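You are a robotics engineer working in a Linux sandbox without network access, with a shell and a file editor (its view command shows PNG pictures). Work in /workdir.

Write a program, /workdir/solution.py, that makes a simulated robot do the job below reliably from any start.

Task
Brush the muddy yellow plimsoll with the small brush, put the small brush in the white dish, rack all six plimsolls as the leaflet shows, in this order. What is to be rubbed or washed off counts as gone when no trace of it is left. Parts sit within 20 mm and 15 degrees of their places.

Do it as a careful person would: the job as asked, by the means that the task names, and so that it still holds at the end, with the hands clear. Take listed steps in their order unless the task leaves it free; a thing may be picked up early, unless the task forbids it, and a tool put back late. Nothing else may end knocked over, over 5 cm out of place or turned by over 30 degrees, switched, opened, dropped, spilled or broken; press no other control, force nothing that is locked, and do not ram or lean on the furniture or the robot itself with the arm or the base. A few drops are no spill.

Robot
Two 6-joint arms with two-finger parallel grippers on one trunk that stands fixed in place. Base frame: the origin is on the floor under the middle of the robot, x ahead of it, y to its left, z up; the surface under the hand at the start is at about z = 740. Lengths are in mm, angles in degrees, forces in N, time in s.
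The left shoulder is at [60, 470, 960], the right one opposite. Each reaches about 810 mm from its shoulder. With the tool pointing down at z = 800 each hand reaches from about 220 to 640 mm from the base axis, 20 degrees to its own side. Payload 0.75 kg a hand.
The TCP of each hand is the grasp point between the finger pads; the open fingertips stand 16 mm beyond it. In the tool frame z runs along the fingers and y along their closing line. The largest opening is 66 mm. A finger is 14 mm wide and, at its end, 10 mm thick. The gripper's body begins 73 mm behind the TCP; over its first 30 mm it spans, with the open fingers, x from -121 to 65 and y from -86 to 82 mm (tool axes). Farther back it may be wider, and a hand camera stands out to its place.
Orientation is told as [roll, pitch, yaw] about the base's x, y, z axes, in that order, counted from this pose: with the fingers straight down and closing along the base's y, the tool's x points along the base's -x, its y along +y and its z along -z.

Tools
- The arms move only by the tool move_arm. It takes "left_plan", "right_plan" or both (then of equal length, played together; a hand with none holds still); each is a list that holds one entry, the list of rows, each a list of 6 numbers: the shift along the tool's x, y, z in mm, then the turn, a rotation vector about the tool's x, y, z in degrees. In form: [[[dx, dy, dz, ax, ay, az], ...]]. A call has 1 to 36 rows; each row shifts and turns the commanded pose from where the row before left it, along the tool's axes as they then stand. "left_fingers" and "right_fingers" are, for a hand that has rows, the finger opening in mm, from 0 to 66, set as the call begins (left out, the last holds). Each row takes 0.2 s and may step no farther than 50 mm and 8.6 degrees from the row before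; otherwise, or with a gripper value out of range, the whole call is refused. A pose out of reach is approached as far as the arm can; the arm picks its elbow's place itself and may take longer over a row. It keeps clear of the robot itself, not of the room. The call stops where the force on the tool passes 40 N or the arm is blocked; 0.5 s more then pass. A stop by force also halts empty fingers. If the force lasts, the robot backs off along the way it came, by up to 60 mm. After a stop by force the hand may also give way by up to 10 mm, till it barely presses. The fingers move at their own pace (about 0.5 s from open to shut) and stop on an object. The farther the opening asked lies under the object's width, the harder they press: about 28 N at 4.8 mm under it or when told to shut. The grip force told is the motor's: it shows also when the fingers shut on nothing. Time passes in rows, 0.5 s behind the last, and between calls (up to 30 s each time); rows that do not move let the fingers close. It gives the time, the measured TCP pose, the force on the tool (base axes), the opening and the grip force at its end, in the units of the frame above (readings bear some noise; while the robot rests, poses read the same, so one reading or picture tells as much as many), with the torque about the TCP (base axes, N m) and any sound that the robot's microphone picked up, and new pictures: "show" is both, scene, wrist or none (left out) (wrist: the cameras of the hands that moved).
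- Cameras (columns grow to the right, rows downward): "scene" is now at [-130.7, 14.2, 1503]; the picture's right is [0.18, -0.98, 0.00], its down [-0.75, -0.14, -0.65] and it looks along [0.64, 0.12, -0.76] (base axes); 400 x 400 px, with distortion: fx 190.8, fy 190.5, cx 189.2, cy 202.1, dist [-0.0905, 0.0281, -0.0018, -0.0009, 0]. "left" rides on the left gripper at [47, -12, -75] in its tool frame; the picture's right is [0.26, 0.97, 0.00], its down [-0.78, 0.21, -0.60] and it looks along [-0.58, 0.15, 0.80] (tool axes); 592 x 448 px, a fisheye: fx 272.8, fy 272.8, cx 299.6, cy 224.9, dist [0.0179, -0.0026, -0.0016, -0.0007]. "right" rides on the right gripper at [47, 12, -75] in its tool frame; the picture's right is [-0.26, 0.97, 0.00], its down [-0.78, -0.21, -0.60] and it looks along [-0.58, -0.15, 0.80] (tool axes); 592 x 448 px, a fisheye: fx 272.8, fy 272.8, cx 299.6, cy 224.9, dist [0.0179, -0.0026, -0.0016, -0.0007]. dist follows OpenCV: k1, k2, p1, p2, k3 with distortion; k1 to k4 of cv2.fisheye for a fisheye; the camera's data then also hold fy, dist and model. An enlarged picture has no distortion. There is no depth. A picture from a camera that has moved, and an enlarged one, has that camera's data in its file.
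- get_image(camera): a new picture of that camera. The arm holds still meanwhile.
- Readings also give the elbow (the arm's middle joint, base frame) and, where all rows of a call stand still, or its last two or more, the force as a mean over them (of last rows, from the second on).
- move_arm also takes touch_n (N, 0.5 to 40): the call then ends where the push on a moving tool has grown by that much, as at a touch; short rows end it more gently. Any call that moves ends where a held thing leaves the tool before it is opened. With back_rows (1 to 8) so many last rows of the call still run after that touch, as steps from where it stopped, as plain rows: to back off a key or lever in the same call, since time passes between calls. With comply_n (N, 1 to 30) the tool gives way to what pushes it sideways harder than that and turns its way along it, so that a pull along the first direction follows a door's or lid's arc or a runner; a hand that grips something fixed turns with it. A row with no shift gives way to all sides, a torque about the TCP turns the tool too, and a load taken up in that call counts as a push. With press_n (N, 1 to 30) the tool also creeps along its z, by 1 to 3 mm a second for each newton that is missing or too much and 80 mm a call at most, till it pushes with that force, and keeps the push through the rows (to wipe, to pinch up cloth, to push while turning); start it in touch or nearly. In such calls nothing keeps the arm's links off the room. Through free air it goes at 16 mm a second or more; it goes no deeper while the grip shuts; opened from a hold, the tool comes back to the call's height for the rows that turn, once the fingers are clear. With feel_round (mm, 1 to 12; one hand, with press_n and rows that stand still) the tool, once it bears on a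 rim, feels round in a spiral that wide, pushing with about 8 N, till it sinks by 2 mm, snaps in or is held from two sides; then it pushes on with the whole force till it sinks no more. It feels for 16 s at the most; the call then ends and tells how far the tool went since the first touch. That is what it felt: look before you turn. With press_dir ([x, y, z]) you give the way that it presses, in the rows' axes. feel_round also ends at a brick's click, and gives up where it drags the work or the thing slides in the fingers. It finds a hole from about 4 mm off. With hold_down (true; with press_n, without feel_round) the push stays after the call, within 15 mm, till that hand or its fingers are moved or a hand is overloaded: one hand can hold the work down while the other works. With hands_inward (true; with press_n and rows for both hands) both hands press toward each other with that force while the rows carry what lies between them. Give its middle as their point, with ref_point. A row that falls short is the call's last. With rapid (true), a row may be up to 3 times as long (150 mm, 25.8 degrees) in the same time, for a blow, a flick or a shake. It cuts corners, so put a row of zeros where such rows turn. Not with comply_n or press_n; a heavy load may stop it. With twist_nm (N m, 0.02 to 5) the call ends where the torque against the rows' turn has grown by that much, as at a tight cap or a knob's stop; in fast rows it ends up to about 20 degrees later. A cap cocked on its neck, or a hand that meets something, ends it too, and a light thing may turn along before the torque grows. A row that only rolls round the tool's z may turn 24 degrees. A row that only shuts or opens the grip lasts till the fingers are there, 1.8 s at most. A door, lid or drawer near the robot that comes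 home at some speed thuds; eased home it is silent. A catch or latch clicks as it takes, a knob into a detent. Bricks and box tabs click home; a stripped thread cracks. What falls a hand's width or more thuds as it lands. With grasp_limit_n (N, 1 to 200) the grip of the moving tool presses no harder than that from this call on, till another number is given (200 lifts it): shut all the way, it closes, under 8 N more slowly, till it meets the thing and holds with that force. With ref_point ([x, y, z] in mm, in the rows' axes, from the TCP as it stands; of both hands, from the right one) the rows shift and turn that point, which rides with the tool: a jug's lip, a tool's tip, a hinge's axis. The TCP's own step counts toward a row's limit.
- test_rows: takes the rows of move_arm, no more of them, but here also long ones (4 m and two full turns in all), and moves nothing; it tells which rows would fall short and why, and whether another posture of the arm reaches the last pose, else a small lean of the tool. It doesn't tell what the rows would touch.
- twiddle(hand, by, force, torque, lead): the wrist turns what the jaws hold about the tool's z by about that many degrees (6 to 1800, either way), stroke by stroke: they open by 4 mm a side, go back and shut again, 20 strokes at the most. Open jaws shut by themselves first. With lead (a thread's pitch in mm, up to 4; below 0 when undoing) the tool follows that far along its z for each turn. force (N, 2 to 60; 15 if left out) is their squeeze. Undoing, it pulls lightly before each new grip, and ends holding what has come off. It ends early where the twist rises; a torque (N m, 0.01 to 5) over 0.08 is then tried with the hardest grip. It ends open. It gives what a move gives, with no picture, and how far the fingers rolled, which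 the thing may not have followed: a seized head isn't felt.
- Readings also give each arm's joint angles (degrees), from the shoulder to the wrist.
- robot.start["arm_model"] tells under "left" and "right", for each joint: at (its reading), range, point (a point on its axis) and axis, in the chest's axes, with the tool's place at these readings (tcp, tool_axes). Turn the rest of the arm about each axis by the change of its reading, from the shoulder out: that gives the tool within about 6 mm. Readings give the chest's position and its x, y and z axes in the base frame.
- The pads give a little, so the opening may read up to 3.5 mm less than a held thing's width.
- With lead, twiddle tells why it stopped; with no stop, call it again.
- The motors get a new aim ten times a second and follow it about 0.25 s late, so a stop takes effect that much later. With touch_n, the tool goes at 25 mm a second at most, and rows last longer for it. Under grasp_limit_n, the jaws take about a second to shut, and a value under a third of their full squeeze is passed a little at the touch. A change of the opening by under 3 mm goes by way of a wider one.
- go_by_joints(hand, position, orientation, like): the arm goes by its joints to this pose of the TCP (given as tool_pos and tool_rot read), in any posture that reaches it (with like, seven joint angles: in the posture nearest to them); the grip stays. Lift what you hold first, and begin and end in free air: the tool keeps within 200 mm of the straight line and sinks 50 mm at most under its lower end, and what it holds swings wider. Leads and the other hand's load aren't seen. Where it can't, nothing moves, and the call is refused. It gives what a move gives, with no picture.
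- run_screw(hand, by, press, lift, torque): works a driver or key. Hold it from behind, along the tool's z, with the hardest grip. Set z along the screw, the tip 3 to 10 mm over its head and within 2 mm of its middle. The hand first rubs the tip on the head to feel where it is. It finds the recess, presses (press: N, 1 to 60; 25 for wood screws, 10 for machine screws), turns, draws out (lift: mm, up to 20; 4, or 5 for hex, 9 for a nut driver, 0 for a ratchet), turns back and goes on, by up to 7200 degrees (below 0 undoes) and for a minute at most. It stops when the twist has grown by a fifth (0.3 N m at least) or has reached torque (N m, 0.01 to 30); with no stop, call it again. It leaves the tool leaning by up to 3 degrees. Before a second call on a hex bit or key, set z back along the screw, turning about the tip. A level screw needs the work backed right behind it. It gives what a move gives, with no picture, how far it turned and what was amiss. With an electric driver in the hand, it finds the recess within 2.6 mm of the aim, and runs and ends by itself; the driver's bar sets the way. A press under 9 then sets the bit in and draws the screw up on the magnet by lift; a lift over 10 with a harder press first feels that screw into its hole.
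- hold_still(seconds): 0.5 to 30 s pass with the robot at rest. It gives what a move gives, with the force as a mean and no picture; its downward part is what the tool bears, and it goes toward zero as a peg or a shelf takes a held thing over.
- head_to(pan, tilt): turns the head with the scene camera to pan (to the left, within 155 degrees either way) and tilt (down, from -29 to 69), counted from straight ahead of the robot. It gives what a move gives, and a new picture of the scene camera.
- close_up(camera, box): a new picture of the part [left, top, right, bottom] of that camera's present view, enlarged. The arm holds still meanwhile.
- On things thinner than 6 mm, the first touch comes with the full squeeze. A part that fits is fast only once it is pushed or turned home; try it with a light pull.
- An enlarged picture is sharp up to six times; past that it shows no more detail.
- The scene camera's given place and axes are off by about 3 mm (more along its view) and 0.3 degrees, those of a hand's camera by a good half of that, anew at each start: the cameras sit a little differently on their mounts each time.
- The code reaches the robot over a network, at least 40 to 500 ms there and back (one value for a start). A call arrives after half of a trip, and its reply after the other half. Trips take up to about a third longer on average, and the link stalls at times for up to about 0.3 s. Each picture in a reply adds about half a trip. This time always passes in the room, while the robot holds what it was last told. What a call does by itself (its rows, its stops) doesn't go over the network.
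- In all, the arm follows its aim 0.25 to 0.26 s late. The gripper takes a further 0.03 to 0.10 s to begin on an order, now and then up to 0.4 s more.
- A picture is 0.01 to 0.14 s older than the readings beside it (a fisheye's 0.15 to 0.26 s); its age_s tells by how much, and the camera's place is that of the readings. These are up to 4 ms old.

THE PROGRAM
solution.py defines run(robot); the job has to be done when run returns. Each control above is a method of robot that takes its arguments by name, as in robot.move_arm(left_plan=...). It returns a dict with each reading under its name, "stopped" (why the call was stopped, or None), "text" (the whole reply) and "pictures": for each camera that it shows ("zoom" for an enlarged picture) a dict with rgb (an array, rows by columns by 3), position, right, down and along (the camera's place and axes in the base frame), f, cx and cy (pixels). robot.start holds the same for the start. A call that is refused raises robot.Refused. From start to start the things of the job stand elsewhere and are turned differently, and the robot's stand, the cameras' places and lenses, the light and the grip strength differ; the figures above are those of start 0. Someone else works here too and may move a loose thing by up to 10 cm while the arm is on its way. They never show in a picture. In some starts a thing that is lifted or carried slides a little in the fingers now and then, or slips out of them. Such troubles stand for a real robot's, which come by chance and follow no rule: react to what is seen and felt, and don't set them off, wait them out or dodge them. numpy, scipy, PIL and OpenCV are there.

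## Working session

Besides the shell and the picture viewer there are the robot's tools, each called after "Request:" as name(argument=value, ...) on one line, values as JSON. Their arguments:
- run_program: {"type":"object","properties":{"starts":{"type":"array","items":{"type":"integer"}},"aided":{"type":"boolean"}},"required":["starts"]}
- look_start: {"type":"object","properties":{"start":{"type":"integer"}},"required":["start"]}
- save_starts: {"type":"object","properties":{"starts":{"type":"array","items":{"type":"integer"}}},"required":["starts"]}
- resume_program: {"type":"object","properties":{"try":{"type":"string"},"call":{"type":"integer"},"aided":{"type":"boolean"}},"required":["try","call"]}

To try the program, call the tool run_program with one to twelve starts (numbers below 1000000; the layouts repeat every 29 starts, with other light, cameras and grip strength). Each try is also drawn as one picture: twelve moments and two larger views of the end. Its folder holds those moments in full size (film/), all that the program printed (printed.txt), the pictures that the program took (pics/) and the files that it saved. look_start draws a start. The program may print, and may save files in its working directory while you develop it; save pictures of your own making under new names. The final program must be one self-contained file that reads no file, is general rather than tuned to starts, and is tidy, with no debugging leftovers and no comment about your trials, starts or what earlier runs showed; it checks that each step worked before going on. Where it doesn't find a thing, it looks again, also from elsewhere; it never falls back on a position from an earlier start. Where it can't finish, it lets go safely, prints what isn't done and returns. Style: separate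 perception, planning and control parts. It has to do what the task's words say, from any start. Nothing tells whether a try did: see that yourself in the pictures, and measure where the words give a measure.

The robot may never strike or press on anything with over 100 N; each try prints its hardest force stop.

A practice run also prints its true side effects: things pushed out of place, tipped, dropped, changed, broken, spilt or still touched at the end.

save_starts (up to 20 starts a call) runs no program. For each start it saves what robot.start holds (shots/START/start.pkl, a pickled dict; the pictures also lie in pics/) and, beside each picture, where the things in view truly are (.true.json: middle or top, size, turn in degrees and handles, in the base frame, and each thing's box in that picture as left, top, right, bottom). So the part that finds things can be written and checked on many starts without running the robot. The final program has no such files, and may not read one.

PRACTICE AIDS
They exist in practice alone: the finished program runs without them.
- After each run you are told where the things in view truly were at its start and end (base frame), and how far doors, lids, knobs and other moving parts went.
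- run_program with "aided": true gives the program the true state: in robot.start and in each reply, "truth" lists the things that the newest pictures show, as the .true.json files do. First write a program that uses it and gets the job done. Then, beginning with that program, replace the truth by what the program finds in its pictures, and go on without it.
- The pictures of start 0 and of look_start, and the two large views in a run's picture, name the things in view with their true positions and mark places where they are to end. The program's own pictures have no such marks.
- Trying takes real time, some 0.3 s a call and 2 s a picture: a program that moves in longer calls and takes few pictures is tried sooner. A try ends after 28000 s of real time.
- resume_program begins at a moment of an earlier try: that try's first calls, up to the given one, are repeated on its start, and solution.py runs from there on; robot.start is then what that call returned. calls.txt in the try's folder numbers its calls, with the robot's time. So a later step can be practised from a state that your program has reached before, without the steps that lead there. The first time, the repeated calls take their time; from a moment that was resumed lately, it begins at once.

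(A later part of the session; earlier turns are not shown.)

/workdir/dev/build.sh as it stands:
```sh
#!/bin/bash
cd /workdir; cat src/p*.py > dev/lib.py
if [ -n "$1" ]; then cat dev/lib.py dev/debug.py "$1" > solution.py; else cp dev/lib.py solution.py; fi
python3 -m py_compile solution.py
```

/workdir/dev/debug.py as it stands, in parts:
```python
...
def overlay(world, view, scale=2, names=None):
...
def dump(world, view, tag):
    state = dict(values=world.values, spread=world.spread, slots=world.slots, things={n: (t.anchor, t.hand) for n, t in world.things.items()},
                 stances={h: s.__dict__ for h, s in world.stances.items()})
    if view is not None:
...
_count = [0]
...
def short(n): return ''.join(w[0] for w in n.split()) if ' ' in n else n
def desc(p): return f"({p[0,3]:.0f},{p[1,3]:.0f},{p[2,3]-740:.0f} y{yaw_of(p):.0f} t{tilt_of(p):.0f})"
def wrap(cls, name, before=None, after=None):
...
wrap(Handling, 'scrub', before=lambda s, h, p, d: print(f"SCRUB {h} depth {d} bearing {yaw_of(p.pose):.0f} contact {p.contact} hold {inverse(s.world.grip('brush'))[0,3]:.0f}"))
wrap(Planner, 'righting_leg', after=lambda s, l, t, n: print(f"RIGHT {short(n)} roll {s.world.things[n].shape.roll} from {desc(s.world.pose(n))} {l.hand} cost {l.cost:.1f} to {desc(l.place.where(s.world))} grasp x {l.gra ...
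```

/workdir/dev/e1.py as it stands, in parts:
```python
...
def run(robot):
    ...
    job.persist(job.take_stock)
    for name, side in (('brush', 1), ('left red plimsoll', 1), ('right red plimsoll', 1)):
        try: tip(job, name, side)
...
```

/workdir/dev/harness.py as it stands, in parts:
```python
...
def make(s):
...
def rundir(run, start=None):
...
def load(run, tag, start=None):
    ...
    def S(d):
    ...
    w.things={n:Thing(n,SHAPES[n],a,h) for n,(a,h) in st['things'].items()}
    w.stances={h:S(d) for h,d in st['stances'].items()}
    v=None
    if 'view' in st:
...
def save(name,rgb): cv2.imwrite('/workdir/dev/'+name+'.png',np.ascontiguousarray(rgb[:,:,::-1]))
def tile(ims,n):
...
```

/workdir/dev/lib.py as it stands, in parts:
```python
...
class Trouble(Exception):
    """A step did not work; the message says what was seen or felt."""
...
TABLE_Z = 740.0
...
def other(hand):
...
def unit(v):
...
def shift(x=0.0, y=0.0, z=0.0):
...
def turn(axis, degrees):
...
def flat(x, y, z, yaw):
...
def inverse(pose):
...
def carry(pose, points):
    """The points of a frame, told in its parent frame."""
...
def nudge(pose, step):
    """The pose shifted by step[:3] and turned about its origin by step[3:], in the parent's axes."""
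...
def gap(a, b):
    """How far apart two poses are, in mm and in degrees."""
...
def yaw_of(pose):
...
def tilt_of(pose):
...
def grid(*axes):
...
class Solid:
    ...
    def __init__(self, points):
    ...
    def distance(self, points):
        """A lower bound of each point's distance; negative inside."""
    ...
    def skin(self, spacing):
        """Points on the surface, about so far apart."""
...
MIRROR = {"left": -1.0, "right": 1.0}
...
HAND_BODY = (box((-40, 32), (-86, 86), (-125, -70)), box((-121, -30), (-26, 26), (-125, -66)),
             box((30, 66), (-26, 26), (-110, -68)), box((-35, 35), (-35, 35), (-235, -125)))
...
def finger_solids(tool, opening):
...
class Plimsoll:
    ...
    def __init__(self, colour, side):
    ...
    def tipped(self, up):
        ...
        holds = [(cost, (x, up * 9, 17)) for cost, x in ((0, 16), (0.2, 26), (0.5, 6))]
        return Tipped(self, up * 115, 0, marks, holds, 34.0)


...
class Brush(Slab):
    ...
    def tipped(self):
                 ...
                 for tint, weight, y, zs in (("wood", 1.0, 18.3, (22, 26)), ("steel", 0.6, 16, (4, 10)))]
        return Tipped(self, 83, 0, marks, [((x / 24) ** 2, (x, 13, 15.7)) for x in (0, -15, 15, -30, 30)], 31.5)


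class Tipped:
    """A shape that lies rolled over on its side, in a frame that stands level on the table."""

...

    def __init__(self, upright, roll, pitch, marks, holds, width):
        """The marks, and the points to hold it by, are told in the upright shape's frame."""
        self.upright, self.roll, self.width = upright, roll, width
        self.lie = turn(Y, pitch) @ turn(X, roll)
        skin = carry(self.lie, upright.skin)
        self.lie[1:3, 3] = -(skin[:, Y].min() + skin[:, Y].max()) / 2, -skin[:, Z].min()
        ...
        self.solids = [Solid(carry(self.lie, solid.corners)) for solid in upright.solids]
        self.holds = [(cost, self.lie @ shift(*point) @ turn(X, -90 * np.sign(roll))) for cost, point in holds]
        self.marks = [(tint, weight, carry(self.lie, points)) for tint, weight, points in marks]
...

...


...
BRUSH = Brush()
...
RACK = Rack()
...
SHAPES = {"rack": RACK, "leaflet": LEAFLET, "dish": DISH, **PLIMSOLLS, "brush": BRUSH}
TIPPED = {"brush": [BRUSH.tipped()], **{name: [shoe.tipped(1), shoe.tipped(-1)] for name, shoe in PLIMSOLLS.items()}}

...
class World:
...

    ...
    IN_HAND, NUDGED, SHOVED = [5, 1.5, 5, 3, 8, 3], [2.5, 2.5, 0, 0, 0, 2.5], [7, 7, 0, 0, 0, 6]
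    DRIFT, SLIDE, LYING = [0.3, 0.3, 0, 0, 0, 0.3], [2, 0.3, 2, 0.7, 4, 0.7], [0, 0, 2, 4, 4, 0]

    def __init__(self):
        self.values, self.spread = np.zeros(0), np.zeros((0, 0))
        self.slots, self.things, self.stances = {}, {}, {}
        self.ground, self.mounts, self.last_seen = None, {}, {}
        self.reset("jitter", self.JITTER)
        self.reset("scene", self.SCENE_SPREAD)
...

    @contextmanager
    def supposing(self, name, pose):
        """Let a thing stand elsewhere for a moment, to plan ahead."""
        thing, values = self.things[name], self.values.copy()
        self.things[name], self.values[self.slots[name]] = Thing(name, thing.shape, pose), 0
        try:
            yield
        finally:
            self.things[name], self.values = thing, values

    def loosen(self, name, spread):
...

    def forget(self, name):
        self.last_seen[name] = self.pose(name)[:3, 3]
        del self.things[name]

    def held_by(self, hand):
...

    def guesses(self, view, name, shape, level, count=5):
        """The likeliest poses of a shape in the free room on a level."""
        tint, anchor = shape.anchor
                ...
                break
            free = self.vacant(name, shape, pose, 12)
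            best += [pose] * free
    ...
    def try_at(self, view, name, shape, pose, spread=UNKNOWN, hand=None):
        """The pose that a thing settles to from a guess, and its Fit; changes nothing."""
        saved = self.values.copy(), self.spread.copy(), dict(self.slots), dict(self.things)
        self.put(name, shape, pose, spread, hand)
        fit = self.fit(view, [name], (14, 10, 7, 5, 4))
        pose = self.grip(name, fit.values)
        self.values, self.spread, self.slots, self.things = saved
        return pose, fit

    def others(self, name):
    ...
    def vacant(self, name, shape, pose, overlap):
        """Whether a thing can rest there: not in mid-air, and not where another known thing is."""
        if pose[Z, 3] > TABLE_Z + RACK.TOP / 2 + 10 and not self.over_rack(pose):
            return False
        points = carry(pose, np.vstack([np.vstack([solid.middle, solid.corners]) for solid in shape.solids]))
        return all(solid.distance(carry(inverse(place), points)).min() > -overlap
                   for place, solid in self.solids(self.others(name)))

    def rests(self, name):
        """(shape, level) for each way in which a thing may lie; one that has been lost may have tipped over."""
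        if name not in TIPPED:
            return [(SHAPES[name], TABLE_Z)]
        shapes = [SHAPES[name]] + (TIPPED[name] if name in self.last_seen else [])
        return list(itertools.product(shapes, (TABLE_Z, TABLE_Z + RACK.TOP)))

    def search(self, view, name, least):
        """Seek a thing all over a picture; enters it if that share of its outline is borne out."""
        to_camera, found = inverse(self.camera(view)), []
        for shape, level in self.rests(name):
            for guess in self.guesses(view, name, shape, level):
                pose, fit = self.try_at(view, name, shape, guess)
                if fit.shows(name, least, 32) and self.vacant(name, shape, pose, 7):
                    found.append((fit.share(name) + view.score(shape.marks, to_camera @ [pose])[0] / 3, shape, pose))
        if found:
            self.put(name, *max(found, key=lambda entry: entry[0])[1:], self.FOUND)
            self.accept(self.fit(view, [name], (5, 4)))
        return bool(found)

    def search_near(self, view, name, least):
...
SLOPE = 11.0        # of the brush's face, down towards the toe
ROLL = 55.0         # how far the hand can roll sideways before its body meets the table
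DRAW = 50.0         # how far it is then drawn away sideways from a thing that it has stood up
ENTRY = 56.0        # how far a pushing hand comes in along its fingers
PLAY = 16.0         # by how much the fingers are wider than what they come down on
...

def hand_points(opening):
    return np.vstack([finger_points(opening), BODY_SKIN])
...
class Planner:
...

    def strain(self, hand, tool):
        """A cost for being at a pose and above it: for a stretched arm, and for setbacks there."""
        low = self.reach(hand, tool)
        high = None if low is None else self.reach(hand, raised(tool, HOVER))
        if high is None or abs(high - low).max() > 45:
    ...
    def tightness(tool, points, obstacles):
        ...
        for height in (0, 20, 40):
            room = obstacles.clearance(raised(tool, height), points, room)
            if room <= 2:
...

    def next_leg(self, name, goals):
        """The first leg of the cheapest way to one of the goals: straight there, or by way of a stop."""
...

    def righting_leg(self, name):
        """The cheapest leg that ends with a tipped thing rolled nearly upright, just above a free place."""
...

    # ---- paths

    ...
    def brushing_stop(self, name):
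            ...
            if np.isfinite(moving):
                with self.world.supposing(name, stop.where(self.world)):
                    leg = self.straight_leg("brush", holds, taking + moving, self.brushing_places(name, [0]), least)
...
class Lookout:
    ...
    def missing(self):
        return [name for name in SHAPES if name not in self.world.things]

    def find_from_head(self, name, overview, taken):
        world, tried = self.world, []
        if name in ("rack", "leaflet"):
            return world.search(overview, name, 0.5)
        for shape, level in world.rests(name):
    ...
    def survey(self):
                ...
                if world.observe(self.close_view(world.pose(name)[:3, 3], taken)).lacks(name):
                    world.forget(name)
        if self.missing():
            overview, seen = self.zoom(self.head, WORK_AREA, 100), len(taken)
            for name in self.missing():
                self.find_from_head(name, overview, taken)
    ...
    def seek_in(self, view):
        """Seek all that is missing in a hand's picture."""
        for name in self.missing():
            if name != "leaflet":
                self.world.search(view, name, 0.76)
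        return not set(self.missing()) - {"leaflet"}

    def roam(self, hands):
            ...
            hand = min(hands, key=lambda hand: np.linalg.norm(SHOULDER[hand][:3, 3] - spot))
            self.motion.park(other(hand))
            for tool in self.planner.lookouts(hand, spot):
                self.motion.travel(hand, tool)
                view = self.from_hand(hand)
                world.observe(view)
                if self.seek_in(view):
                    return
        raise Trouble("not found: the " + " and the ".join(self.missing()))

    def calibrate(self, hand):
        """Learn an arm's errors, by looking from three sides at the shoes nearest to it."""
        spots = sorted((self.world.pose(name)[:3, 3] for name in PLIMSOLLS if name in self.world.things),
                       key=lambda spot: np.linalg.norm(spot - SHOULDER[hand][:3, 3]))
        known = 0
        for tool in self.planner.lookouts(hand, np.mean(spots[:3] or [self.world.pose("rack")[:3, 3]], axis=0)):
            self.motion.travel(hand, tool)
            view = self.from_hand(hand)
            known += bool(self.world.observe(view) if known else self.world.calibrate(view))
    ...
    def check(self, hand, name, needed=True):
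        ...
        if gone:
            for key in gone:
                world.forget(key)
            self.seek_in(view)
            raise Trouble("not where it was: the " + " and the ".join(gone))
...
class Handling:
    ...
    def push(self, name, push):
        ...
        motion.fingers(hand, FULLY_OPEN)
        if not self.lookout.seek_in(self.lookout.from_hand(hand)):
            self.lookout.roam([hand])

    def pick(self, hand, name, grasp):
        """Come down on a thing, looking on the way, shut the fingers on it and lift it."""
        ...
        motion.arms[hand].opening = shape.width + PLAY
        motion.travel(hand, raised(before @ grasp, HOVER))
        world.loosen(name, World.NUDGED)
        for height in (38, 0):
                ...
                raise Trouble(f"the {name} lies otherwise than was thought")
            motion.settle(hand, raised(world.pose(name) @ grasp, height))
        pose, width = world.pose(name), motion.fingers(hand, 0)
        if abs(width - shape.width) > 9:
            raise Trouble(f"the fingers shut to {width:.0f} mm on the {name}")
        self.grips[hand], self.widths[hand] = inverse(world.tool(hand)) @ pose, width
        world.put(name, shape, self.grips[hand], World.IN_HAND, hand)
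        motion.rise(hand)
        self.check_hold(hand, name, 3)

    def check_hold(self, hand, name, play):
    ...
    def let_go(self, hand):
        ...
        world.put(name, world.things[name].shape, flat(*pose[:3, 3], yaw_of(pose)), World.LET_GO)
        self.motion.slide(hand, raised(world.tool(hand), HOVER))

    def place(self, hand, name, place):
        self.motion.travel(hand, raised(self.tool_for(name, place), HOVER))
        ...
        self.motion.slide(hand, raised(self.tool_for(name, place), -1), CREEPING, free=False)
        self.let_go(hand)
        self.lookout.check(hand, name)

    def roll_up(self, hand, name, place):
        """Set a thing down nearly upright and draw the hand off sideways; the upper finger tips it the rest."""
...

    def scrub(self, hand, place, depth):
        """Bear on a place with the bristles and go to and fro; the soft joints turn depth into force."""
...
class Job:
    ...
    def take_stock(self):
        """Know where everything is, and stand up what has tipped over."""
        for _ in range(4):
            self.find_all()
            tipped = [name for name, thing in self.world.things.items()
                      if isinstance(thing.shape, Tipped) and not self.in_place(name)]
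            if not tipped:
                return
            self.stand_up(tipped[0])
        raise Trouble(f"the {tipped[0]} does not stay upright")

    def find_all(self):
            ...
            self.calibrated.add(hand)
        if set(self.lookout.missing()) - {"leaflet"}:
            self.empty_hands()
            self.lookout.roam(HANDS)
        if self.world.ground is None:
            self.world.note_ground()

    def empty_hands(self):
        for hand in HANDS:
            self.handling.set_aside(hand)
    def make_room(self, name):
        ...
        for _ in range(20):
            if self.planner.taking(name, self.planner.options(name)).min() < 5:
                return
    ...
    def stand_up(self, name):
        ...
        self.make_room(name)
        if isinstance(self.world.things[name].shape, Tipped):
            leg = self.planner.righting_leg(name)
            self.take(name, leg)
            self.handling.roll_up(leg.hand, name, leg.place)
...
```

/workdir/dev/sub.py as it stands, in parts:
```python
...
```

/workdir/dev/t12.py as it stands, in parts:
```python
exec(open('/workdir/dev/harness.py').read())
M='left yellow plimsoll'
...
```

```bash
cd /workdir; cp -r src bak/src_ctx10; cat > /tmp/ed.py <<'EOF'
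exec(open('dev/sub.py').read())
# ---- shapes
sub(sh, '''        return Tipped(self, up * 115, 0, marks, holds, 34.0)''', '''        return Tipped(self, up * 115, marks, holds, 34.0)''')
sub(sh, '''        return Tipped(self, 83, 0, marks, [((x / 24) ** 2, (x, 13, 15.7)) for x in (0, -15, 15, -30, 30)], 31.5)
''', '''        return Tipped(self, 83, marks, [((x / 60) ** 2, (x, 10, 15.7)) for x in (-25, 25, -36, 36)], 31.5)

    def upturned(self):
        """The brush on its back, where only a rim of wood shows round the bristles."""
        marks = [("wood", 1.3, np.vstack([grid(np.linspace(-42, 42, 7), (-18, 18), [20]), grid((-52, 52), (-7, 7), [20])])),
                 ("wood", -0.6, grid(np.linspace(-40, 40, 6), (-8, 8), [2]))]
        return Tipped(self, 180, marks, [((x / 60) ** 2, (x, 0, 19)) for x in (-25, 25, -36, 36)], self.width)
''')
sub(sh, '''    """A shape that lies rolled over on its side, in a frame that stands level on the table."""''', '''    """A shape that lies rolled over on its side or its back, in a frame that stands level on the table."""''')
sub(sh, '''    def __init__(self, upright, roll, pitch, marks, holds, width):''', '''    def __init__(self, upright, roll, marks, holds, width):''')
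sub(sh, '''        self.upright, self.roll, self.width = upright, roll, width
        self.lie = turn(Y, pitch) @ turn(X, roll)
''', '''        self.upright, self.width, self.lie = upright, width, turn(X, roll)
''')
sub(sh, "turn(X, -90 * np.sign(roll)))", "turn(X, -90 * round(roll / 90)))")
sub(sh, '''TIPPED = {"brush": [BRUSH.tipped()], **{name: [shoe.tipped(1), shoe.tipped(-1)] for name, shoe in PLIMSOLLS.items()}}''',
'''TIPPED = {"brush": [BRUSH.tipped(), BRUSH.upturned()],
          **{name: [shoe.tipped(1), shoe.tipped(-1)] for name, shoe in PLIMSOLLS.items()}}''')
# ---- world
sub(w, '''    DRIFT, SLIDE, LYING = [0.3, 0.3, 0, 0, 0, 0.3], [2, 0.3, 2, 0.7, 4, 0.7], [0, 0, 2, 4, 4, 0]
''', '''    DRIFT, SLIDE, LYING = [0.3, 0.3, 0, 0, 0, 0.3], [2, 0.3, 2, 0.7, 4, 0.7], [0, 0, 2, 4, 4, 0]
    FALLEN, OFFERED = [12, 12, 12, 14, 14, 12], [5, 5, 5, 3, 3, 3]
    SCATTER = np.random.default_rng(0).normal(size=(250, 6)) * FALLEN
''')
sub(w, "        self.ground, self.mounts, self.last_seen = None, {}, {}\n", "        self.ground, self.mounts, self.last_seen, self.fallen = None, {}, {}, set()\n")
sub(w, '''    def forget(self, name):
        self.last_seen[name] = self.pose(name)[:3, 3]
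        del self.things[name]
''', '''    def forget(self, name, fallen=False):
        """A thing is no longer where it was; one that may have fallen can lie in any way."""
        if name in TIPPED and (fallen or not self.stands(name)):
            self.fallen.add(name)
        self.last_seen[name] = self.pose(name)[:3, 3]
        del self.things[name]

    def stands(self, name):
        """Whether a thing is upright, or is held so that it can be set down upright."""
        thing = self.things[name]
        return thing.shape is SHAPES[name] and (thing.hand or tilt_of(self.pose(name)) < 9)
''')
sub(w, '''    def guesses(self, view, name, shape, level, count=5):
        """The likeliest poses of a shape in the free room on a level."""''', '''    def guesses(self, view, name, shape, level, overlap=12, count=5):
        """The likeliest poses of a shape in the free room on a level."""''')
sub(w, "free = self.vacant(name, shape, pose, 12)", "free = self.vacant(name, shape, pose, overlap)")
sub(w, '''        saved = self.values.copy(), self.spread.copy(), dict(self.slots), dict(self.things)
        self.put(name, shape, pose, spread, hand)
        fit = self.fit(view, [name], (14, 10, 7, 5, 4))
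        pose = self.grip(name, fit.values)
        self.values, self.spread, self.slots, self.things = saved
        return pose, fit
''', '''        with self.supposing(name, shape, pose, spread, hand):
            fit = self.fit(view, [name], (14, 10, 7, 5, 4))
            return self.grip(name, fit.values), fit

    def try_in_all(self, views, name, shape, pose):
        """The same for a thing that may lean any way, from several pictures; the Fit counts them all."""
        for radius in (14, 14, 10, 10, 7, 5, 4):
            with self.supposing(name, shape, pose, self.FALLEN):
                counts = np.zeros(2, int)
                for view in views:
                    self.reset("jitter", self.JITTER)
                    fit = self.fit(view, [name], [radius])
                    self.accept(fit)
                    counts += fit.counts[name]
                pose = self.grip(name)
        return pose, replace(fit, counts={name: counts})

    def likeliest_near(self, views, shape, pose):
        """(score, pose) where several pictures best bear out a shape's marks, round about a rough pose."""
        for size in (1.2, 0.7, 0.4):
            poses = np.array([pose] + [nudge(pose, step * size) for step in self.SCATTER])
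            scores = np.mean([view.score(shape.marks, inverse(self.camera(view)) @ poses) for view in views], axis=0)
            scores -= np.maximum(TABLE_Z - (poses[:, Z, :3] @ shape.skin.T).min(1) - poses[:, Z, 3], 0) / 60
            pose = poses[np.argmax(scores)]
        return scores.max(), pose
''')
sub(w, '''    @contextmanager
    def supposing(self, name, pose):
        """Let a thing stand elsewhere for a moment, to plan ahead."""
        thing, values = self.things[name], self.values.copy()
        self.things[name], self.values[self.slots[name]] = Thing(name, thing.shape, pose), 0
        try:
            yield
        finally:
            self.things[name], self.values = thing, values
''', '''    @contextmanager
    def supposing(self, name, shape, pose, spread=FOUND, hand=None):
        """Let a thing be somewhere for a moment, to try a guess or to plan ahead."""
        saved = self.values.copy(), self.spread.copy(), dict(self.slots), dict(self.things)
        self.put(name, shape, pose, spread, hand)
        try:
            yield
        finally:
            self.values, self.spread, self.slots, self.things = saved
''')
sub(w, '''        if pose[Z, 3] > TABLE_Z + RACK.TOP / 2 + 10 and not self.over_rack(pose):
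            return False
        points = carry(pose, np.vstack([np.vstack([solid.middle, solid.corners]) for solid in shape.solids]))
''', '''        points = carry(pose, np.vstack([np.vstack([solid.middle, solid.corners]) for solid in shape.solids]))
        if points[:, Z].min() > TABLE_Z + RACK.TOP / 2 + 10 and not self.over_rack(pose):
            return False
''')
sub(w, '''    def rests(self, name):
        """(shape, level) for each way in which a thing may lie; one that has been lost may have tipped over."""
        if name not in TIPPED:
            return [(SHAPES[name], TABLE_Z)]
        shapes = [SHAPES[name]] + (TIPPED[name] if name in self.last_seen else [])
        return list(itertools.product(shapes, (TABLE_Z, TABLE_Z + RACK.TOP)))

    def search(self, view, name, least):
        """Seek a thing all over a picture; enters it if that share of its outline is borne out."""
        to_camera, found = inverse(self.camera(view)), []
        for shape, level in self.rests(name):
            for guess in self.guesses(view, name, shape, level):
                pose, fit = self.try_at(view, name, shape, guess)
                if fit.shows(name, least, 32) and self.vacant(name, shape, pose, 7):
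                    found.append((fit.share(name) + view.score(shape.marks, to_camera @ [pose])[0] / 3, shape, pose))
        if found:
            self.put(name, *max(found, key=lambda entry: entry[0])[1:], self.FOUND)
            self.accept(self.fit(view, [name], (5, 4)))
        return bool(found)
''', '''    def places_for(self, view, name, shape, overlap=12):
        """The likeliest poses of a shape on the table and, for what can be carried, on the rack."""
        levels = (TABLE_Z, TABLE_Z + RACK.TOP) if name in TIPPED else (TABLE_Z,)
        return [pose for level in levels for pose in self.guesses(view, name, shape, level, overlap)]

    def search(self, view, name, least):
        """Seek an upright thing all over a picture; enters it if that share of its outline is borne out."""
        to_camera, shape, found = inverse(self.camera(view)), SHAPES[name], []
        for guess in self.places_for(view, name, shape):
            pose, fit = self.try_at(view, name, shape, guess)
            if fit.shows(name, least, 32) and self.vacant(name, shape, pose, 7):
                found.append((fit.share(name) + view.score(shape.marks, to_camera @ [pose])[0] / 3, pose))
        if found:
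            self.put(name, shape, max(found, key=lambda entry: entry[0])[1], self.FOUND)
            self.accept(self.fit(view, [name], (5, 4)))
        return bool(found)

    def search_fallen(self, views, name):
        """Seek a thing that may lean on another, or lie on its side or its back, in several pictures together."""
        found = []
        for shape in [SHAPES[name], *TIPPED[name]]:
            rough = [self.likeliest_near(views, shape, guess)
                     for view in views for guess in self.places_for(view, name, shape, 30)]
            for score, guess in sorted(rough, key=lambda entry: -entry[0])[:8]:
                pose, fit = self.try_in_all(views, name, shape, guess)
                print('    cand', getattr(shape, 'lie', np.eye(4))[2, 1:3].round(1), f'{score:.2f}', pose[:3, 3].round(), round(yaw_of(pose)), round(tilt_of(pose)), fit.counts[name], f'{fit.share(name):.2f}', self.vacant(name, shape, pose, 9), round(carry(pose, shape.skin)[:, Z].min() - TABLE_Z))
                if (fit.shows(name, 0.66, 70) and tilt_of(pose) < 55 and self.vacant(name, shape, pose, 9)
                        and carry(pose, shape.skin)[:, Z].min() > TABLE_Z - 7):
                    found.append((fit.share(name) + score / 6 - tilt_of(pose) / 600, shape, pose))
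        if found:
            _, shape, pose = max(found, key=lambda entry: entry[0])
            level = tilt_of(pose) < 7 and abs(pose[Z, 3] - TABLE_Z) < 4
            self.put(name, shape, flat(*pose[:2, 3], TABLE_Z, yaw_of(pose)) if level else pose,
                     self.FOUND if level else self.OFFERED)
            self.fallen.discard(name)
            for view in views:
                self.reset("jitter", self.JITTER)
                self.accept(self.fit(view, [name], (5, 4)))
''')
sub(p, "with self.world.supposing(name, stop.where(self.world)):", "with self.world.supposing(name, SHAPES[name], stop.where(self.world)):")
EOF
python3 /tmp/ed.py; grep -n "supposing\|rests(" src/*.py dev/t12.py dev/t48.py dev/t36.py
```

```text
src/p3_perception.py:196:    def supposing(self, name, shape, pose, spread=FOUND, hand=None):
src/p3_perception.py:427:        with self.supposing(name, shape, pose, spread, hand):
src/p3_perception.py:434:            with self.supposing(name, shape, pose, self.FALLEN):
src/p4a_planning.py:408:                with self.world.supposing(name, SHAPES[name], stop.where(self.world)):
src/p5_control.py:183:        for shape, level in world.rests(name):
```

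```bash
cd /workdir; cat > /tmp/ed.py <<'EOF'
exec(open('dev/sub.py').read())
sub(p, '''ROLL = 55.0         # how far the hand can roll sideways before its body meets the table
DRAW = 50.0         # how far it is then drawn away sideways from a thing that it has stood up
''', '')
sub(p, '''def hand_points(opening):''', '''def above(tool, height):
    """The tool drawn up as steeply as it can be without a finger moving towards what is between them."""
    return shift(*unit((0, 0, 1) - tool[Z, Y] * tool[:3, Y]) * height) @ tool


def backed(tool, far):
    """The tool drawn back along its fingers."""
    return tool @ shift(z=-far)


def hand_points(opening):''')
sub(p, '''    def strain(self, hand, tool):
        """A cost for being at a pose and above it: for a stretched arm, and for setbacks there."""
        low = self.reach(hand, tool)
        high = None if low is None else self.reach(hand, raised(tool, HOVER))''', '''    def strain(self, hand, tool, clear=raised):
        """A cost for being at a pose and getting clear of it: for a stretched arm, and for setbacks there."""
        low = self.reach(hand, tool)
        high = None if low is None else self.reach(hand, clear(tool, HOVER))''')
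sub(p, "room = obstacles.clearance(raised(tool, height), points, room)", "room = obstacles.clearance(above(tool, height), points, room)")
s = open(p).read()
a = s.index('    def righting_leg(self, name):'); e = s.index('    # ---- paths')
s = s[:a] + '''    # ---- passing a tipped thing from hand to hand

    @staticmethod
    def crowding(shape, first, second):
        """A cost for having both hands on a thing, while either goes in or out along its fingers."""
        giver = Obstacles(finger_solids(first, shape.width + PLAY) + [(first, solid) for solid in HAND_BODY])
        points, room = hand_points(shape.upright.width + PLAY), 28.0
        for out, back in ((0, 0), (0, 35), (35, 0), (0, 70), (70, 0)):
            room = giver.distance(shift(*first[:3, Z] * out) @ backed(second, back), points, room)
            if room < 12:
                return np.inf
        return ((28 - room) / 8) ** 2

    def meeting(self, name, giver, first, second, limit):
        """(cost, pose of the thing) in mid-air where both hands come at it from their own sides."""
        across = Rotation.align_vectors([(0, MIRROR[giver], 0)], [first[:3, Z] - second[:3, Z]])[0]
        facing, best = nudge(np.eye(4), np.r_[0, 0, 0, across.as_rotvec(degrees=True)]), (limit, None)
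        obstacles = self.obstacles([name])
        for x, yaw, spin in grid((360, 440), (0, 20, -20), np.arange(0, 360, 20)):
            pose = flat(x, 0, TABLE_Z + 190, yaw) @ turn(Y, spin) @ facing
            tools = {giver: pose @ first, other(giver): pose @ second}
            cost = sum(1 + tool[Z, Z] for tool in tools.values())
            for hand, tool in tools.items():
                cost += self.strain(hand, tool, backed) if cost < best[0] else 0
            if cost < best[0] and all(obstacles.clearance(backed(tool, far), OPEN_HAND) >= 30
                                      for tool in tools.values() for far in (0, HOVER)):
                best = cost, pose
        return best

    def handover(self, name):
        """(leg, grasp): one hand takes a tipped thing and offers it, the other takes it as an upright one."""
        shape, options = self.world.things[name].shape, self.options(name)
        seconds = [(cost / 4, shape.lie @ grasp) for cost, grasp in grasps_of(shape.upright)]
        costs = self.taking(name, options)[:, None] + [cost for cost, _ in seconds]
        best, least = (Leg(None, None, None, np.inf), None), np.inf
        for i, k in zip(*np.unravel_index(np.argsort(costs, axis=None), costs.shape)):
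            (_, hand, first), second = options[i], seconds[k][1]
            if costs[i, k] >= least - 1.5:
                break
            cost = costs[i, k] + (self.crowding(shape, first, second) if gap(first, second)[0] > 40 else np.inf)
            extra, pose = self.meeting(name, hand, first, second, least - cost) if cost < least else (0, None)
            if pose is not None:
                least = cost + extra
                best = Leg(hand, first, Place("rack", inverse(self.world.pose("rack")) @ pose), least), second
        return best

''' + s[e:]
open(p, 'w').write(s)

# ---- control
sub(c, '''        for shape, level in world.rests(name):
            for guess in world.guesses(overview, name, shape, level):
                view = self.close_view(guess[:3, 3], taken)
                if view not in tried and world.search(view, name, 0.76):
                    return True
                tried.append(view)
        return False
''', '''        for guess in world.places_for(overview, name, SHAPES[name]):
            view = self.close_view(guess[:3, 3], taken)
            if view not in tried and world.search(view, name, 0.76):
                return True
            tried.append(view)
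        return False
''')
sub(c, '''        return [name for name in SHAPES if name not in self.world.things]
''', '''        return [name for name in SHAPES if name not in self.world.things]

    def moved(self):
        """The missing things that are taken to be upright."""
        return [name for name in self.missing() if name not in self.world.fallen]
''')
sub(c, '''        if self.missing():
            overview, seen = self.zoom(self.head, WORK_AREA, 100), len(taken)
            for name in self.missing():''', '''        if self.moved():
            overview, seen = self.zoom(self.head, WORK_AREA, 100), len(taken)
            for name in self.moved():''')
sub(c, '''        """Seek all that is missing in a hand's picture."""
        for name in self.missing():
            if name != "leaflet":
                self.world.search(view, name, 0.76)
        return not set(self.missing()) - {"leaflet"}
''', '''        """Seek what has been moved in a hand's picture."""
        for name in self.moved():
            if name != "leaflet":
                self.world.search(view, name, 0.76)

    def all_found(self):
        return not set(self.missing()) - {"leaflet"}
''')
sub(c, '''            self.motion.park(other(hand))
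            for tool in self.planner.lookouts(hand, spot):
                self.motion.travel(hand, tool)
                view = self.from_hand(hand)
                world.observe(view)
                if self.seek_in(view):
                    return
        raise Trouble("not found: the " + " and the ".join(self.missing()))
''', '''            self.motion.park(other(hand))
            views = []
            for tool in self.planner.lookouts(hand, spot):
                self.motion.travel(hand, tool)
                views.append(self.from_hand(hand))
                world.observe(views[-1])
                self.seek_in(views[-1])
                if self.all_found():
                    return
            for name in self.missing():
                if views and name in TIPPED and name in world.last_seen:
                    world.search_fallen(views, name)
            if self.all_found():
                return
        world.fallen.clear()
        raise Trouble("not found: the " + " and the ".join(self.missing()))
''')
sub(c, '''            for key in gone:
                world.forget(key)
''', '''            for key in gone:
                world.forget(key, fallen=key == name and not world.held_by(hand))
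''')
sub(c, '''        if not self.lookout.seek_in(self.lookout.from_hand(hand)):
            self.lookout.roam([hand])
''', '''        self.lookout.seek_in(self.lookout.from_hand(hand))
        if not self.lookout.all_found():
            self.lookout.roam([hand])
''')
sub(c, '''        motion.travel(hand, raised(before @ grasp, HOVER))
''', '''        motion.travel(hand, above(before @ grasp, HOVER))
''')
sub(c, '''            motion.settle(hand, raised(world.pose(name) @ grasp, height))
        pose, width = world.pose(name), motion.fingers(hand, 0)
        if abs(width - shape.width) > 9:
            raise Trouble(f"the fingers shut to {width:.0f} mm on the {name}")
        self.grips[hand], self.widths[hand] = inverse(world.tool(hand)) @ pose, width
        world.put(name, shape, self.grips[hand], World.IN_HAND, hand)
        motion.rise(hand)
        self.check_hold(hand, name, 3)
''', '''            motion.settle(hand, above(world.pose(name) @ grasp, height))
        self.shut(hand, name, shape, world.pose(name))
        motion.rise(hand)
        self.check_hold(hand, name, 3)

    def shut(self, hand, name, shape, pose):
        """Shut the fingers on a thing; they have to stop at about its width."""
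        width = self.motion.fingers(hand, 0)
        if abs(width - shape.width) > 9:
            raise Trouble(f"the fingers shut to {width:.0f} mm on the {name}")
        self.grips[hand], self.widths[hand] = inverse(self.world.tool(hand)) @ pose, width
        self.world.put(name, shape, self.grips[hand], World.IN_HAND, hand)

    def hand_over(self, giver, name, place, grasp):
        """Offer a tipped thing in mid-air to the other hand, which takes it as it would an upright one."""
        world, motion, taker = self.world, self.motion, other(giver)
        shape = world.things[name].shape
        motion.travel(giver, self.tool_for(name, place))
        self.check_hold(giver, name, 6)
        motion.arms[taker].opening = shape.upright.width + PLAY
        motion.travel(taker, backed(world.pose(name) @ grasp, HOVER))
        world.loosen(name, World.ASKEW)
        try:
            for far in (45, 20, 0):
                self.lookout.check(taker, name)
                motion.settle(taker, backed(world.pose(name) @ grasp, far))
            self.shut(taker, name, shape.upright, world.pose(name) @ shape.lie)
        finally:
            free = other(world.things[name].hand)
            motion.fingers(free, max(shape.width, shape.upright.width) + PLAY)
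            motion.slide(free, backed(world.tool(free), HOVER))
            motion.park(free)
        self.check_hold(taker, name, 6)
''')
sub(w, "FALLEN, OFFERED", "FALLEN, ASKEW"); sub(w, "self.OFFERED", "self.ASKEW")
sub(c, '''        self.motion.slide(hand, raised(world.tool(hand), HOVER))

    def place(''', '''        self.motion.slide(hand, above(world.tool(hand), HOVER))

    def place(''')
s = open(c).read()
a = s.index('    def roll_up(self'); e = s.index('    def scrub(self')
open(c, 'w').write(s[:a] + s[e:])
sub(c, '''        self.let_go(hand)
        self.world.forget(name)
''', '''        self.let_go(hand)
        self.world.forget(name, fallen=True)
''')
sub(c, '''hand")
            world.forget(name)
''', '''hand")
            world.forget(name, fallen=True)
''')
# ---- job
sub(j, '''        """Know where everything is, and stand up what has tipped over."""
        for _ in range(4):
            self.find_all()
            tipped = [name for name, thing in self.world.things.items()
                      if isinstance(thing.shape, Tipped) and not self.in_place(name)]
            if not tipped:
                return
            self.stand_up(tipped[0])
        raise Trouble(f"the {tipped[0]} does not stay upright")
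''', '''        """Know where everything is, and stand up what leans or has tipped over, the uppermost first."""
        for _ in range(4):
            self.find_all()
            fallen = [name for name in TIPPED if not self.world.stands(name) and not self.in_place(name)]
            if not fallen:
                return
            self.stand_up(max(fallen, key=lambda name: self.world.pose(name)[Z, 3]))
        raise Trouble(f"the {fallen[0]} does not stay upright")
''')
sub(j, '''        if set(self.lookout.missing()) - {"leaflet"}:''', '''        if not self.lookout.all_found():''')
sub(j, '''        self.empty_hands()
        self.make_room(name)
        if isinstance(self.world.things[name].shape, Tipped):
            leg = self.planner.righting_leg(name)
            self.take(name, leg)
            self.handling.roll_up(leg.hand, name, leg.place)
''', '''        """Set a leaning thing down level; one on its side or back goes from hand to hand for that."""
        self.empty_hands()
        self.make_room(name)
        if isinstance(self.world.things[name].shape, Tipped):
            leg, grasp = self.planner.handover(name)
            self.take(name, leg)
            self.handling.hand_over(leg.hand, name, leg.place, grasp)
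        elif not self.world.stands(name):
            self.take(name, self.planner.lifting(name))
        self.empty_hands()
''')
sub(j, '''            if isinstance(self.world.things[name].shape, Tipped):
                raise Trouble(f"the {name} lies on its side")
''', '''            if isinstance(self.world.things[name].shape, Tipped):
                raise Trouble(f"the {name} has tipped over")
''')
sub(p, '''    def next_leg(self, name, goals):''', '''    def lifting(self, name):
        """The easiest way to take a thing up, wherever it is to go."""
        options = self.options(name)
        costs = self.taking(name, options)
        _, hand, grasp = options[np.argmin(costs)]
        return Leg(hand if np.isfinite(costs.min()) else None, grasp, None, costs.min())

    def next_leg(self, name, goals):''')
sub(j, "if self.planner.taking(name, self.planner.options(name)).min() < 5:", "if self.planner.lifting(name).cost < 5:")
sub('dev/debug.py', [l for l in open('dev/debug.py').read().split('\n') if 'righting_leg' in l][0],
 '''wrap(Planner, 'handover', after=lambda s, r, t, n: print(f"HANDOVER {short(n)} lie {s.world.things[n].shape.lie[2,1:3]} from {desc(s.world.pose(n))} {r[0].hand} cost {r[0].cost:.1f} at {desc(r[0].place.where(s.world))} first x {r[0].grasp[0,3]:.0f} axis {r[0].grasp[:3,2]} second x {r[1][0,3]:.0f} axis {r[1][:3,2]} [{t:.0f}s]" if r[0].hand else f"HANDOVER none [{t:.0f}s]"))
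def _sf0(s, vs, n):
    _count[1] += 1
    for k, v in enumerate(vs): dump(s, v, f'fall{_count[1]:03d}_{k}')
def _sf(s, r, t, vs, n):
    print(f"FALLEN {_count[1]} {short(n)}", (desc(s.pose(n)), getattr(s.things[n].shape, 'lie', np.eye(4))[2, 1:3]) if n in s.things else 'none', f'[{t:.1f}s]')
    cv2.imwrite(f'fall{_count[1]:03d}.jpg', np.hstack([overlay(s, v, 1) for v in vs])[:, :, ::-1])
wrap(World, 'search_fallen', before=_sf0, after=_sf)''')
sub('dev/debug.py', "things={n: (t.anchor, t.hand) for n, t in world.things.items()},", "things={n: (t.anchor, t.hand) for n, t in world.things.items()},\n                 lies={n: TIPPED[n].index(t.shape) for n, t in world.things.items() if isinstance(t.shape, Tipped)},")
sub('dev/harness.py', "    w.stances={h:S(d) for h,d in st['stances'].items()}\n", "    for n,k in st.get('lies',{}).items(): w.things[n].shape=TIPPED[n][k]\n    w.stances={h:S(d) for h,d in st['stances'].items()}\n")
EOF
python3 /tmp/ed.py; ./dev/build.sh dev/e0.py; grep -n "shift(z=-ENTRY)\|\.roll" src/*.py
cat > dev/t50.py <<'EOF'
exec(open('/workdir/dev/harness.py').read())
for name in ('brush','left red plimsoll'):
  for k in (0,1):
    for x,y,yaw in ((330,-40,20),(330,-40,110),(420,-300,70)):
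        w,pl=make(1)
        for n in list(w.things):
            if n in TIPPED and n!=name and np.linalg.norm(w.pose(n)[:2,3]-(x,y))<170: del w.things[n]
        w.put(name,TIPPED[name][k],flat(x,y,740,yaw),w.FOUND)
        t=time.time(); leg,g=pl.handover(name); t=time.time()-t
        if not leg.hand: print(name,k,'none',t); continue
        P=leg.place.where(w); a,b=P@leg.grasp,P@g
        print(name[:6],k,leg.hand,f'{leg.cost:.1f} {t:.1f}s x {leg.grasp[0,3]:.0f} {g[0,3]:.0f}','axes',a[:3,2],b[:3,2],'q',pl.reach(leg.hand,a).round(),pl.reach(other(leg.hand),b).round(), pl.crowding(w.things[name].shape,leg.grasp,g).__round__(1))
EOF
OMP_NUM_THREADS=1 python3 dev/t50.py
```

```text
src/p4b_pushing.py:154:                                    chart.room(carry(tool @ shift(z=-ENTRY), points), chart.from_above))
src/p4b_pushing.py:191:                room = np.minimum(room, np.roll(self.room_beside, -far * int(way.real + way.imag), 1 + k % 2))
src/p5_control.py:127:            self.slide(hand, self.world.tool(hand) @ shift(z=-ENTRY), free=False)
src/p5_control.py:307:        motion.arms[hand].opening, back = push.opening, shift(z=-ENTRY)
brush 0 left 2.0 2.3s x -25 30 axes [-0.  -0.7 -0.7] [-0.   0.7 -0.7] q [ 47.  17. 101.  55.  38. -11.] [44. 25. 87. 50. 43. 24.] 0.7
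brush 0 right 1.4 1.9s x 36 -30 axes [-0.2  0.7 -0.7] [ 0.3 -0.7 -0.7] q [ 36.  34.  72.  48.  67. 169.] [42. 30. 80. 36. 33. 48.] 0.0
brush 0 right 1.5 0.7s x -36 30 axes [-0.1  0.7 -0.7] [-0.1 -0.7 -0.7] q [40. 27. 86. 51. 51. 35.] [  48.   22.   91.   49.   47. -158.] 0.1
brush 1 none 0.18961501121520996
brush 1 none 0.1716475486755371
brush 1 none 0.10999584197998047
left r 0 right 3.4 0.2s x 26 -50 axes [-0.2  0.7 -0.7] [ 0.3 -0.7 -0.7] q [ 36.  35.  73.  48.  64. 166.] [42. 33. 73. 31. 36. 41.] 0.2
left r 0 left 3.4 0.3s x 26 -50 axes [ 0.  -0.7 -0.7] [ 0.   0.7 -0.7] q [37. 33. 76. 46. 50. 21.] [  46.   28.   84.   45.   41. -162.] 0.2
left red plimsoll 0 none 0.10102367401123047
left r 1 left 2.4 0.7s x 26 -50 axes [-0.2 -0.7 -0.7] [ 0.3  0.7 -0.7] q [ 36.  35.  73.  48.  64. 166.] [42. 33. 73. 32. 35. 41.] 0.2
left r 1 left 2.3 0.5s x 26 -50 axes [ 0.1 -0.7 -0.7] [ 0.1  0.7 -0.7] q [ 41.  25.  91.  50.  39. -15.] [39. 39. 62. 40. 51. 19.] 0.2
left r 1 right 2.4 0.2s x 26 -50 axes [ 0.   0.7 -0.7] [ 0.  -0.7 -0.7] q [37. 33. 76. 46. 50. 21.] [  46.   28.   84.   45.   41. -162.] 0.2
```

```bash
cd /workdir; cat > /tmp/ed.py <<'EOF'
exec(open('dev/sub.py').read())
sub(sh, "(x, 0, 19)) for x in", "(x, 0, 10)) for x in")
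sub(c, "self.slide(hand, self.world.tool(hand) @ shift(z=-ENTRY), free=False)", "self.slide(hand, backed(self.world.tool(hand), ENTRY), free=False)")
EOF
python3 /tmp/ed.py; ./dev/build.sh dev/e0.py; OMP_NUM_THREADS=1 python3 dev/t50.py | grep "brush 1"
cat > dev/t51.py <<'EOF'
exec(open('/workdir/dev/harness.py').read())
# usage: run start name tags...
run,start,name=int(sys.argv[1]),int(sys.argv[2]),sys.argv[3]
name={''.join(x[0] for x in n.split()):n for n in TIPPED}[name]
tags=[int(t) if t.isdigit() else t for t in sys.argv[4:]]
if len(tags)==1: tags=[f'{tags[0]}_{k}' for k in range(3) if glob.glob(f'{rundir(run,start)}/{tags[0]}_{k}.pkl')]
views=[]
for t in tags:
    w,v=load(run,t,start); views.append(v)
w.things.pop(name,None)
t=time.time(); w.search_fallen(views,name); print(time.time()-t)
if name in w.things:
    P=w.pose(name); print(getattr(w.things[name].shape,'lie',np.eye(4))[2,1:3],P[:3,3],yaw_of(P),tilt_of(P))
    ims=[]
    for v in views:
        im=overlay(w,v,2,[name]); c=(v.pixels(carry(inverse(w.camera(v)),P[:3,3]+(0,0,20)))*2).astype(int)
        im=np.pad(im,((200,200),(200,200),(0,0))); ims.append(im[c[1]:c[1]+400,c[0]:c[0]+400])
    save('m',tile(ims,3))
else: save('m',tile([v.rgb for v in views],3))
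EOF
grep -n "obs\|search" runs/034_start32/log.txt | sed -n 28,50p | cut -c1-150
```

```text
brush 1 right 2.2 1.3s x -36 15 axes [-0.   1.  -0.2] [ 0.  -1.  -0.2] q [  39.   33.  111.  118.   60. -149.] [ 43.  29. 106. 116.  53.  40.] 0.0
brush 1 left 2.2 1.4s x 36 -15 axes [ 0.  -1.  -0.2] [-0.   1.  -0.2] q [  39.   33.  111.  118.   60. -149.] [ 43.  29. 106. 116.  53.  40.] 0.0
brush 1 right 2.2 0.6s x -36 15 axes [-0.   1.  -0.2] [ 0.  -1.  -0.2] q [  39.   33.  111.  118.   60. -149.] [ 43.  29. 106. 116.  53.  40.] 0.0
52:  obs 15 right rack:77/84 leaflet:10/11 lrp:62/69 lyp:25/28 ryp:31/34 lbp:108/112 brush:31/33
58:  obs 16 right rack:35/35 lrp:27/29 lyp:37/41 ryp:26/32 lbp:96/96
62:  obs 17 right rack:15/15 leaflet:0/14 lrp:22/23 lyp:26/30 ryp:16/20 lbp:94/96
69:  obs 18 right rack:34/34 lrp:30/32 lyp:39/41 ryp:24/30 lbp:81/84 grip [ 0.4  1.2  0.3 -0.7  1.1 -0.9]
75:  obs 19 scene dish:94/94 lrp:37/55
76:  obs 20 scene dish:24/24 lrp:77/95
77:  obs 21 scene rack:68/74 rrp:98/103 ryp:72/77 rbp:87/98
78:  obs 22 scene rack:98/105 lyp:97/107 ryp:99/104
79:  obs 23 scene rack:68/74 rrp:65/69 lyp:97/107 ryp:99/104
80:  obs 24 scene rack:17/19 rrp:90/95 rbp:88/98
81:  obs 25 scene rack:121/125 lrp:3/19 lyp:45/45 brush:37/39
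82:  search 14 scene lbp none [3.1s]
83:  search 15 scene lbp none [3.1s]
84:  search 16 scene lbp none [2.2s]
85:  search 17 scene lbp none [2.2s]
86:  obs 26 scene rack:38/39 dish:45/45 lrp:78/95 brush:35/35
87:  obs 27 scene rack:60/64 lrp:77/95 lyp:23/23 brush:25/28
91:  obs 28 right rack:114/115 leaflet:4/11 dish:50/50 lrp:73/91 brush:20/40
92:  search 18 right lbp none [3.2s]
96:  obs 29 right rack:134/137 dish:66/66 lrp:77/94 rrp:81/89 lyp:62/79 ryp:67/91 rbp:60/67 brush:13/14
97:  search 19 right lbp none [3.0s]
101:  obs 30 right leaflet:10/11 dish:53/53 lrp:72/97 lyp:24/28
102:  search 20 right lbp none [2.6s]
```

```bash
cd /workdir; export OMP_NUM_THREADS=1; python3 dev/t51.py 34 32 lbp 28 29 30 | cut -c1-120; python3 dev/t51.py 28 31 b 40 41 42 2>&1 | tail -32 | cut -c1-120 ; cp dev/m.png dev/m2.png;  python3 dev/t51.py 34 32 lbp 28 29 30 >/dev/null; python3 -c "
import cv2,numpy as np
a,b=cv2.imread('dev/m.png'),cv2.imread('dev/m2.png');W=max(a.shape[1],b.shape[1])
cv2.imwrite('dev/m.png',np.vstack([np.pad(i,((0,0),(0,W-i.shape[1]),(0,0))) for i in (a,b)]))"
```

```text
    cand [0. 1.] 0.67 [354. -54. 756.] 102 20 [225 255] 0.88 True -2
    cand [0. 1.] 0.67 [354. -54. 756.] 102 20 [225 255] 0.88 True -2
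    cand [0. 1.] 0.66 [354. -54. 756.] 102 20 [225 255] 0.88 True -2
    cand [0. 1.] 0.65 [354. -54. 756.] 102 20 [225 255] 0.88 True -2
    cand [0. 1.] 0.64 [354. -54. 756.] 102 20 [225 255] 0.88 True -2
    cand [0. 1.] 0.51 [361. -78. 757.] -70 25 [ 94 274] 0.34 True -8
    cand [0. 1.] 0.51 [361. -78. 757.] -70 25 [ 98 277] 0.35 True -9
    cand [0. 1.] 0.47 [341. -77. 755.] -70 61 [102 213] 0.48 True -9
    cand [ 0.9 -0.4] 0.96 [361. -69. 746.] -79 8 [ 70 177] 0.40 True 5
    cand [ 0.9 -0.4] 0.95 [361. -69. 746.] -79 8 [ 72 177] 0.41 True 5
    cand [ 0.9 -0.4] 0.93 [361. -69. 745.] -79 7 [ 67 177] 0.38 True 5
    cand [ 0.9 -0.4] 0.92 [361. -69. 746.] -79 8 [ 72 177] 0.41 True 5
    cand [ 0.9 -0.4] 0.90 [361. -69. 746.] -79 8 [ 72 177] 0.41 True 5
    cand [ 0.9 -0.4] 0.89 [361. -69. 746.] -79 8 [ 72 177] 0.41 True 5
    cand [ 0.9 -0.4] 0.87 [361. -69. 746.] -79 8 [ 70 177] 0.40 True 5
    cand [ 0.9 -0.4] 0.86 [378. -51. 754.] 101 72 [134 205] 0.65 True -24
    cand [-0.9 -0.4] 0.90 [374. -66. 749.] -71 54 [101 209] 0.48 True -9
    cand [-0.9 -0.4] 0.89 [374. -66. 749.] -71 54 [102 211] 0.48 True -9
    cand [-0.9 -0.4] 0.88 [374. -66. 749.] -71 54 [102 211] 0.48 True -9
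    cand [-0.9 -0.4] 0.87 [376. -72. 744.] -72 53 [100 218] 0.46 True -21
    cand [-0.9 -0.4] 0.87 [374. -66. 749.] -71 55 [100 209] 0.48 True -9
    cand [-0.9 -0.4] 0.86 [374. -66. 749.] -70 54 [102 212] 0.48 True -9
    cand [-0.9 -0.4] 0.82 [367. -48. 761.] 112 33 [ 84 233] 0.36 True 12
    cand [-0.9 -0.4] 0.80 [376. -73. 744.] -72 53 [100 219] 0.46 True -21
24.98615074157715
[0. 1.] [354.2 -54.3 756.3] 102.33584546781283 20.297060085408308
    cand [0. 1.] 0.34 [ 540. -114.  726.] -157 8 [158 257] 0.61 True -18
    cand [0. 1.] 0.33 [ 540. -114.  726.] -157 8 [158 257] 0.61 True -18
    cand [0. 1.] 0.33 [ 540. -114.  726.] -157 8 [158 257] 0.61 True -18
    cand [0. 1.] 0.24 [ 540. -114.  726.] 23 8 [158 257] 0.61 True -18
    cand [0. 1.] 0.22 [ 528. -165.  737.] 111 19 [ 63 276] 0.23 True -21
    cand [0. 1.] 0.22 [ 528. -165.  737.] 111 19 [ 63 276] 0.23 True -21
    cand [0. 1.] 0.22 [498. -92. 742.] -64 25 [ 71 257] 0.28 True -20
    cand [0. 1.] 0.21 [499. -94. 733.] -67 13 [ 68 250] 0.27 True -19
    cand [1.  0.1] 0.39 [534. -96. 749.] 24 75 [158 254] 0.62 True -15
    cand [1.  0.1] 0.38 [ 517. -104.  753.] 20 75 [103 262] 0.39 True -8
    cand [1.  0.1] 0.37 [ 559. -165.  749.] -168 54 [ 90 188] 0.48 True -26
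    cand [1.  0.1] 0.36 [ 536. -136.  741.] -71 60 [ 71 291] 0.24 True -21
    cand [1.  0.1] 0.35 [ 519. -104.  754.] 20 75 [106 260] 0.41 True -8
    cand [1.  0.1] 0.35 [ 561. -163.  744.] -166 51 [ 90 195] 0.46 True -27
    cand [1.  0.1] 0.33 [ 516. -105.  753.] 20 75 [103 260] 0.40 True -8
    cand [1.  0.1] 0.32 [ 560. -164.  747.] -168 53 [ 93 187] 0.50 True -27
    cand [ 0. -1.] 0.55 [ 543. -120.  740.] 24 24 [158 254] 0.62 True -14
    cand [ 0. -1.] 0.52 [ 543. -120.  740.] -156 24 [157 254] 0.62 True -14
    cand [ 0. -1.] 0.52 [ 543. -120.  740.] -156 24 [157 254] 0.62 True -14
    cand [ 0. -1.] 0.52 [ 543. -120.  740.] 24 24 [158 254] 0.62 True -14
    cand [ 0. -1.] 0.48 [ 543. -120.  740.] 24 24 [158 254] 0.62 True -14
    cand [ 0. -1.] 0.48 [ 543. -120.  740.] 24 24 [158 254] 0.62 True -14
    cand [ 0. -1.] 0.27 [ 551. -146.  755.] -159 11 [ 73 234] 0.31 True 9
    cand [ 0. -1.] 0.26 [ 494. -102.  740.] -71 32 [105 290] 0.36 True -18
19.46487808227539
```

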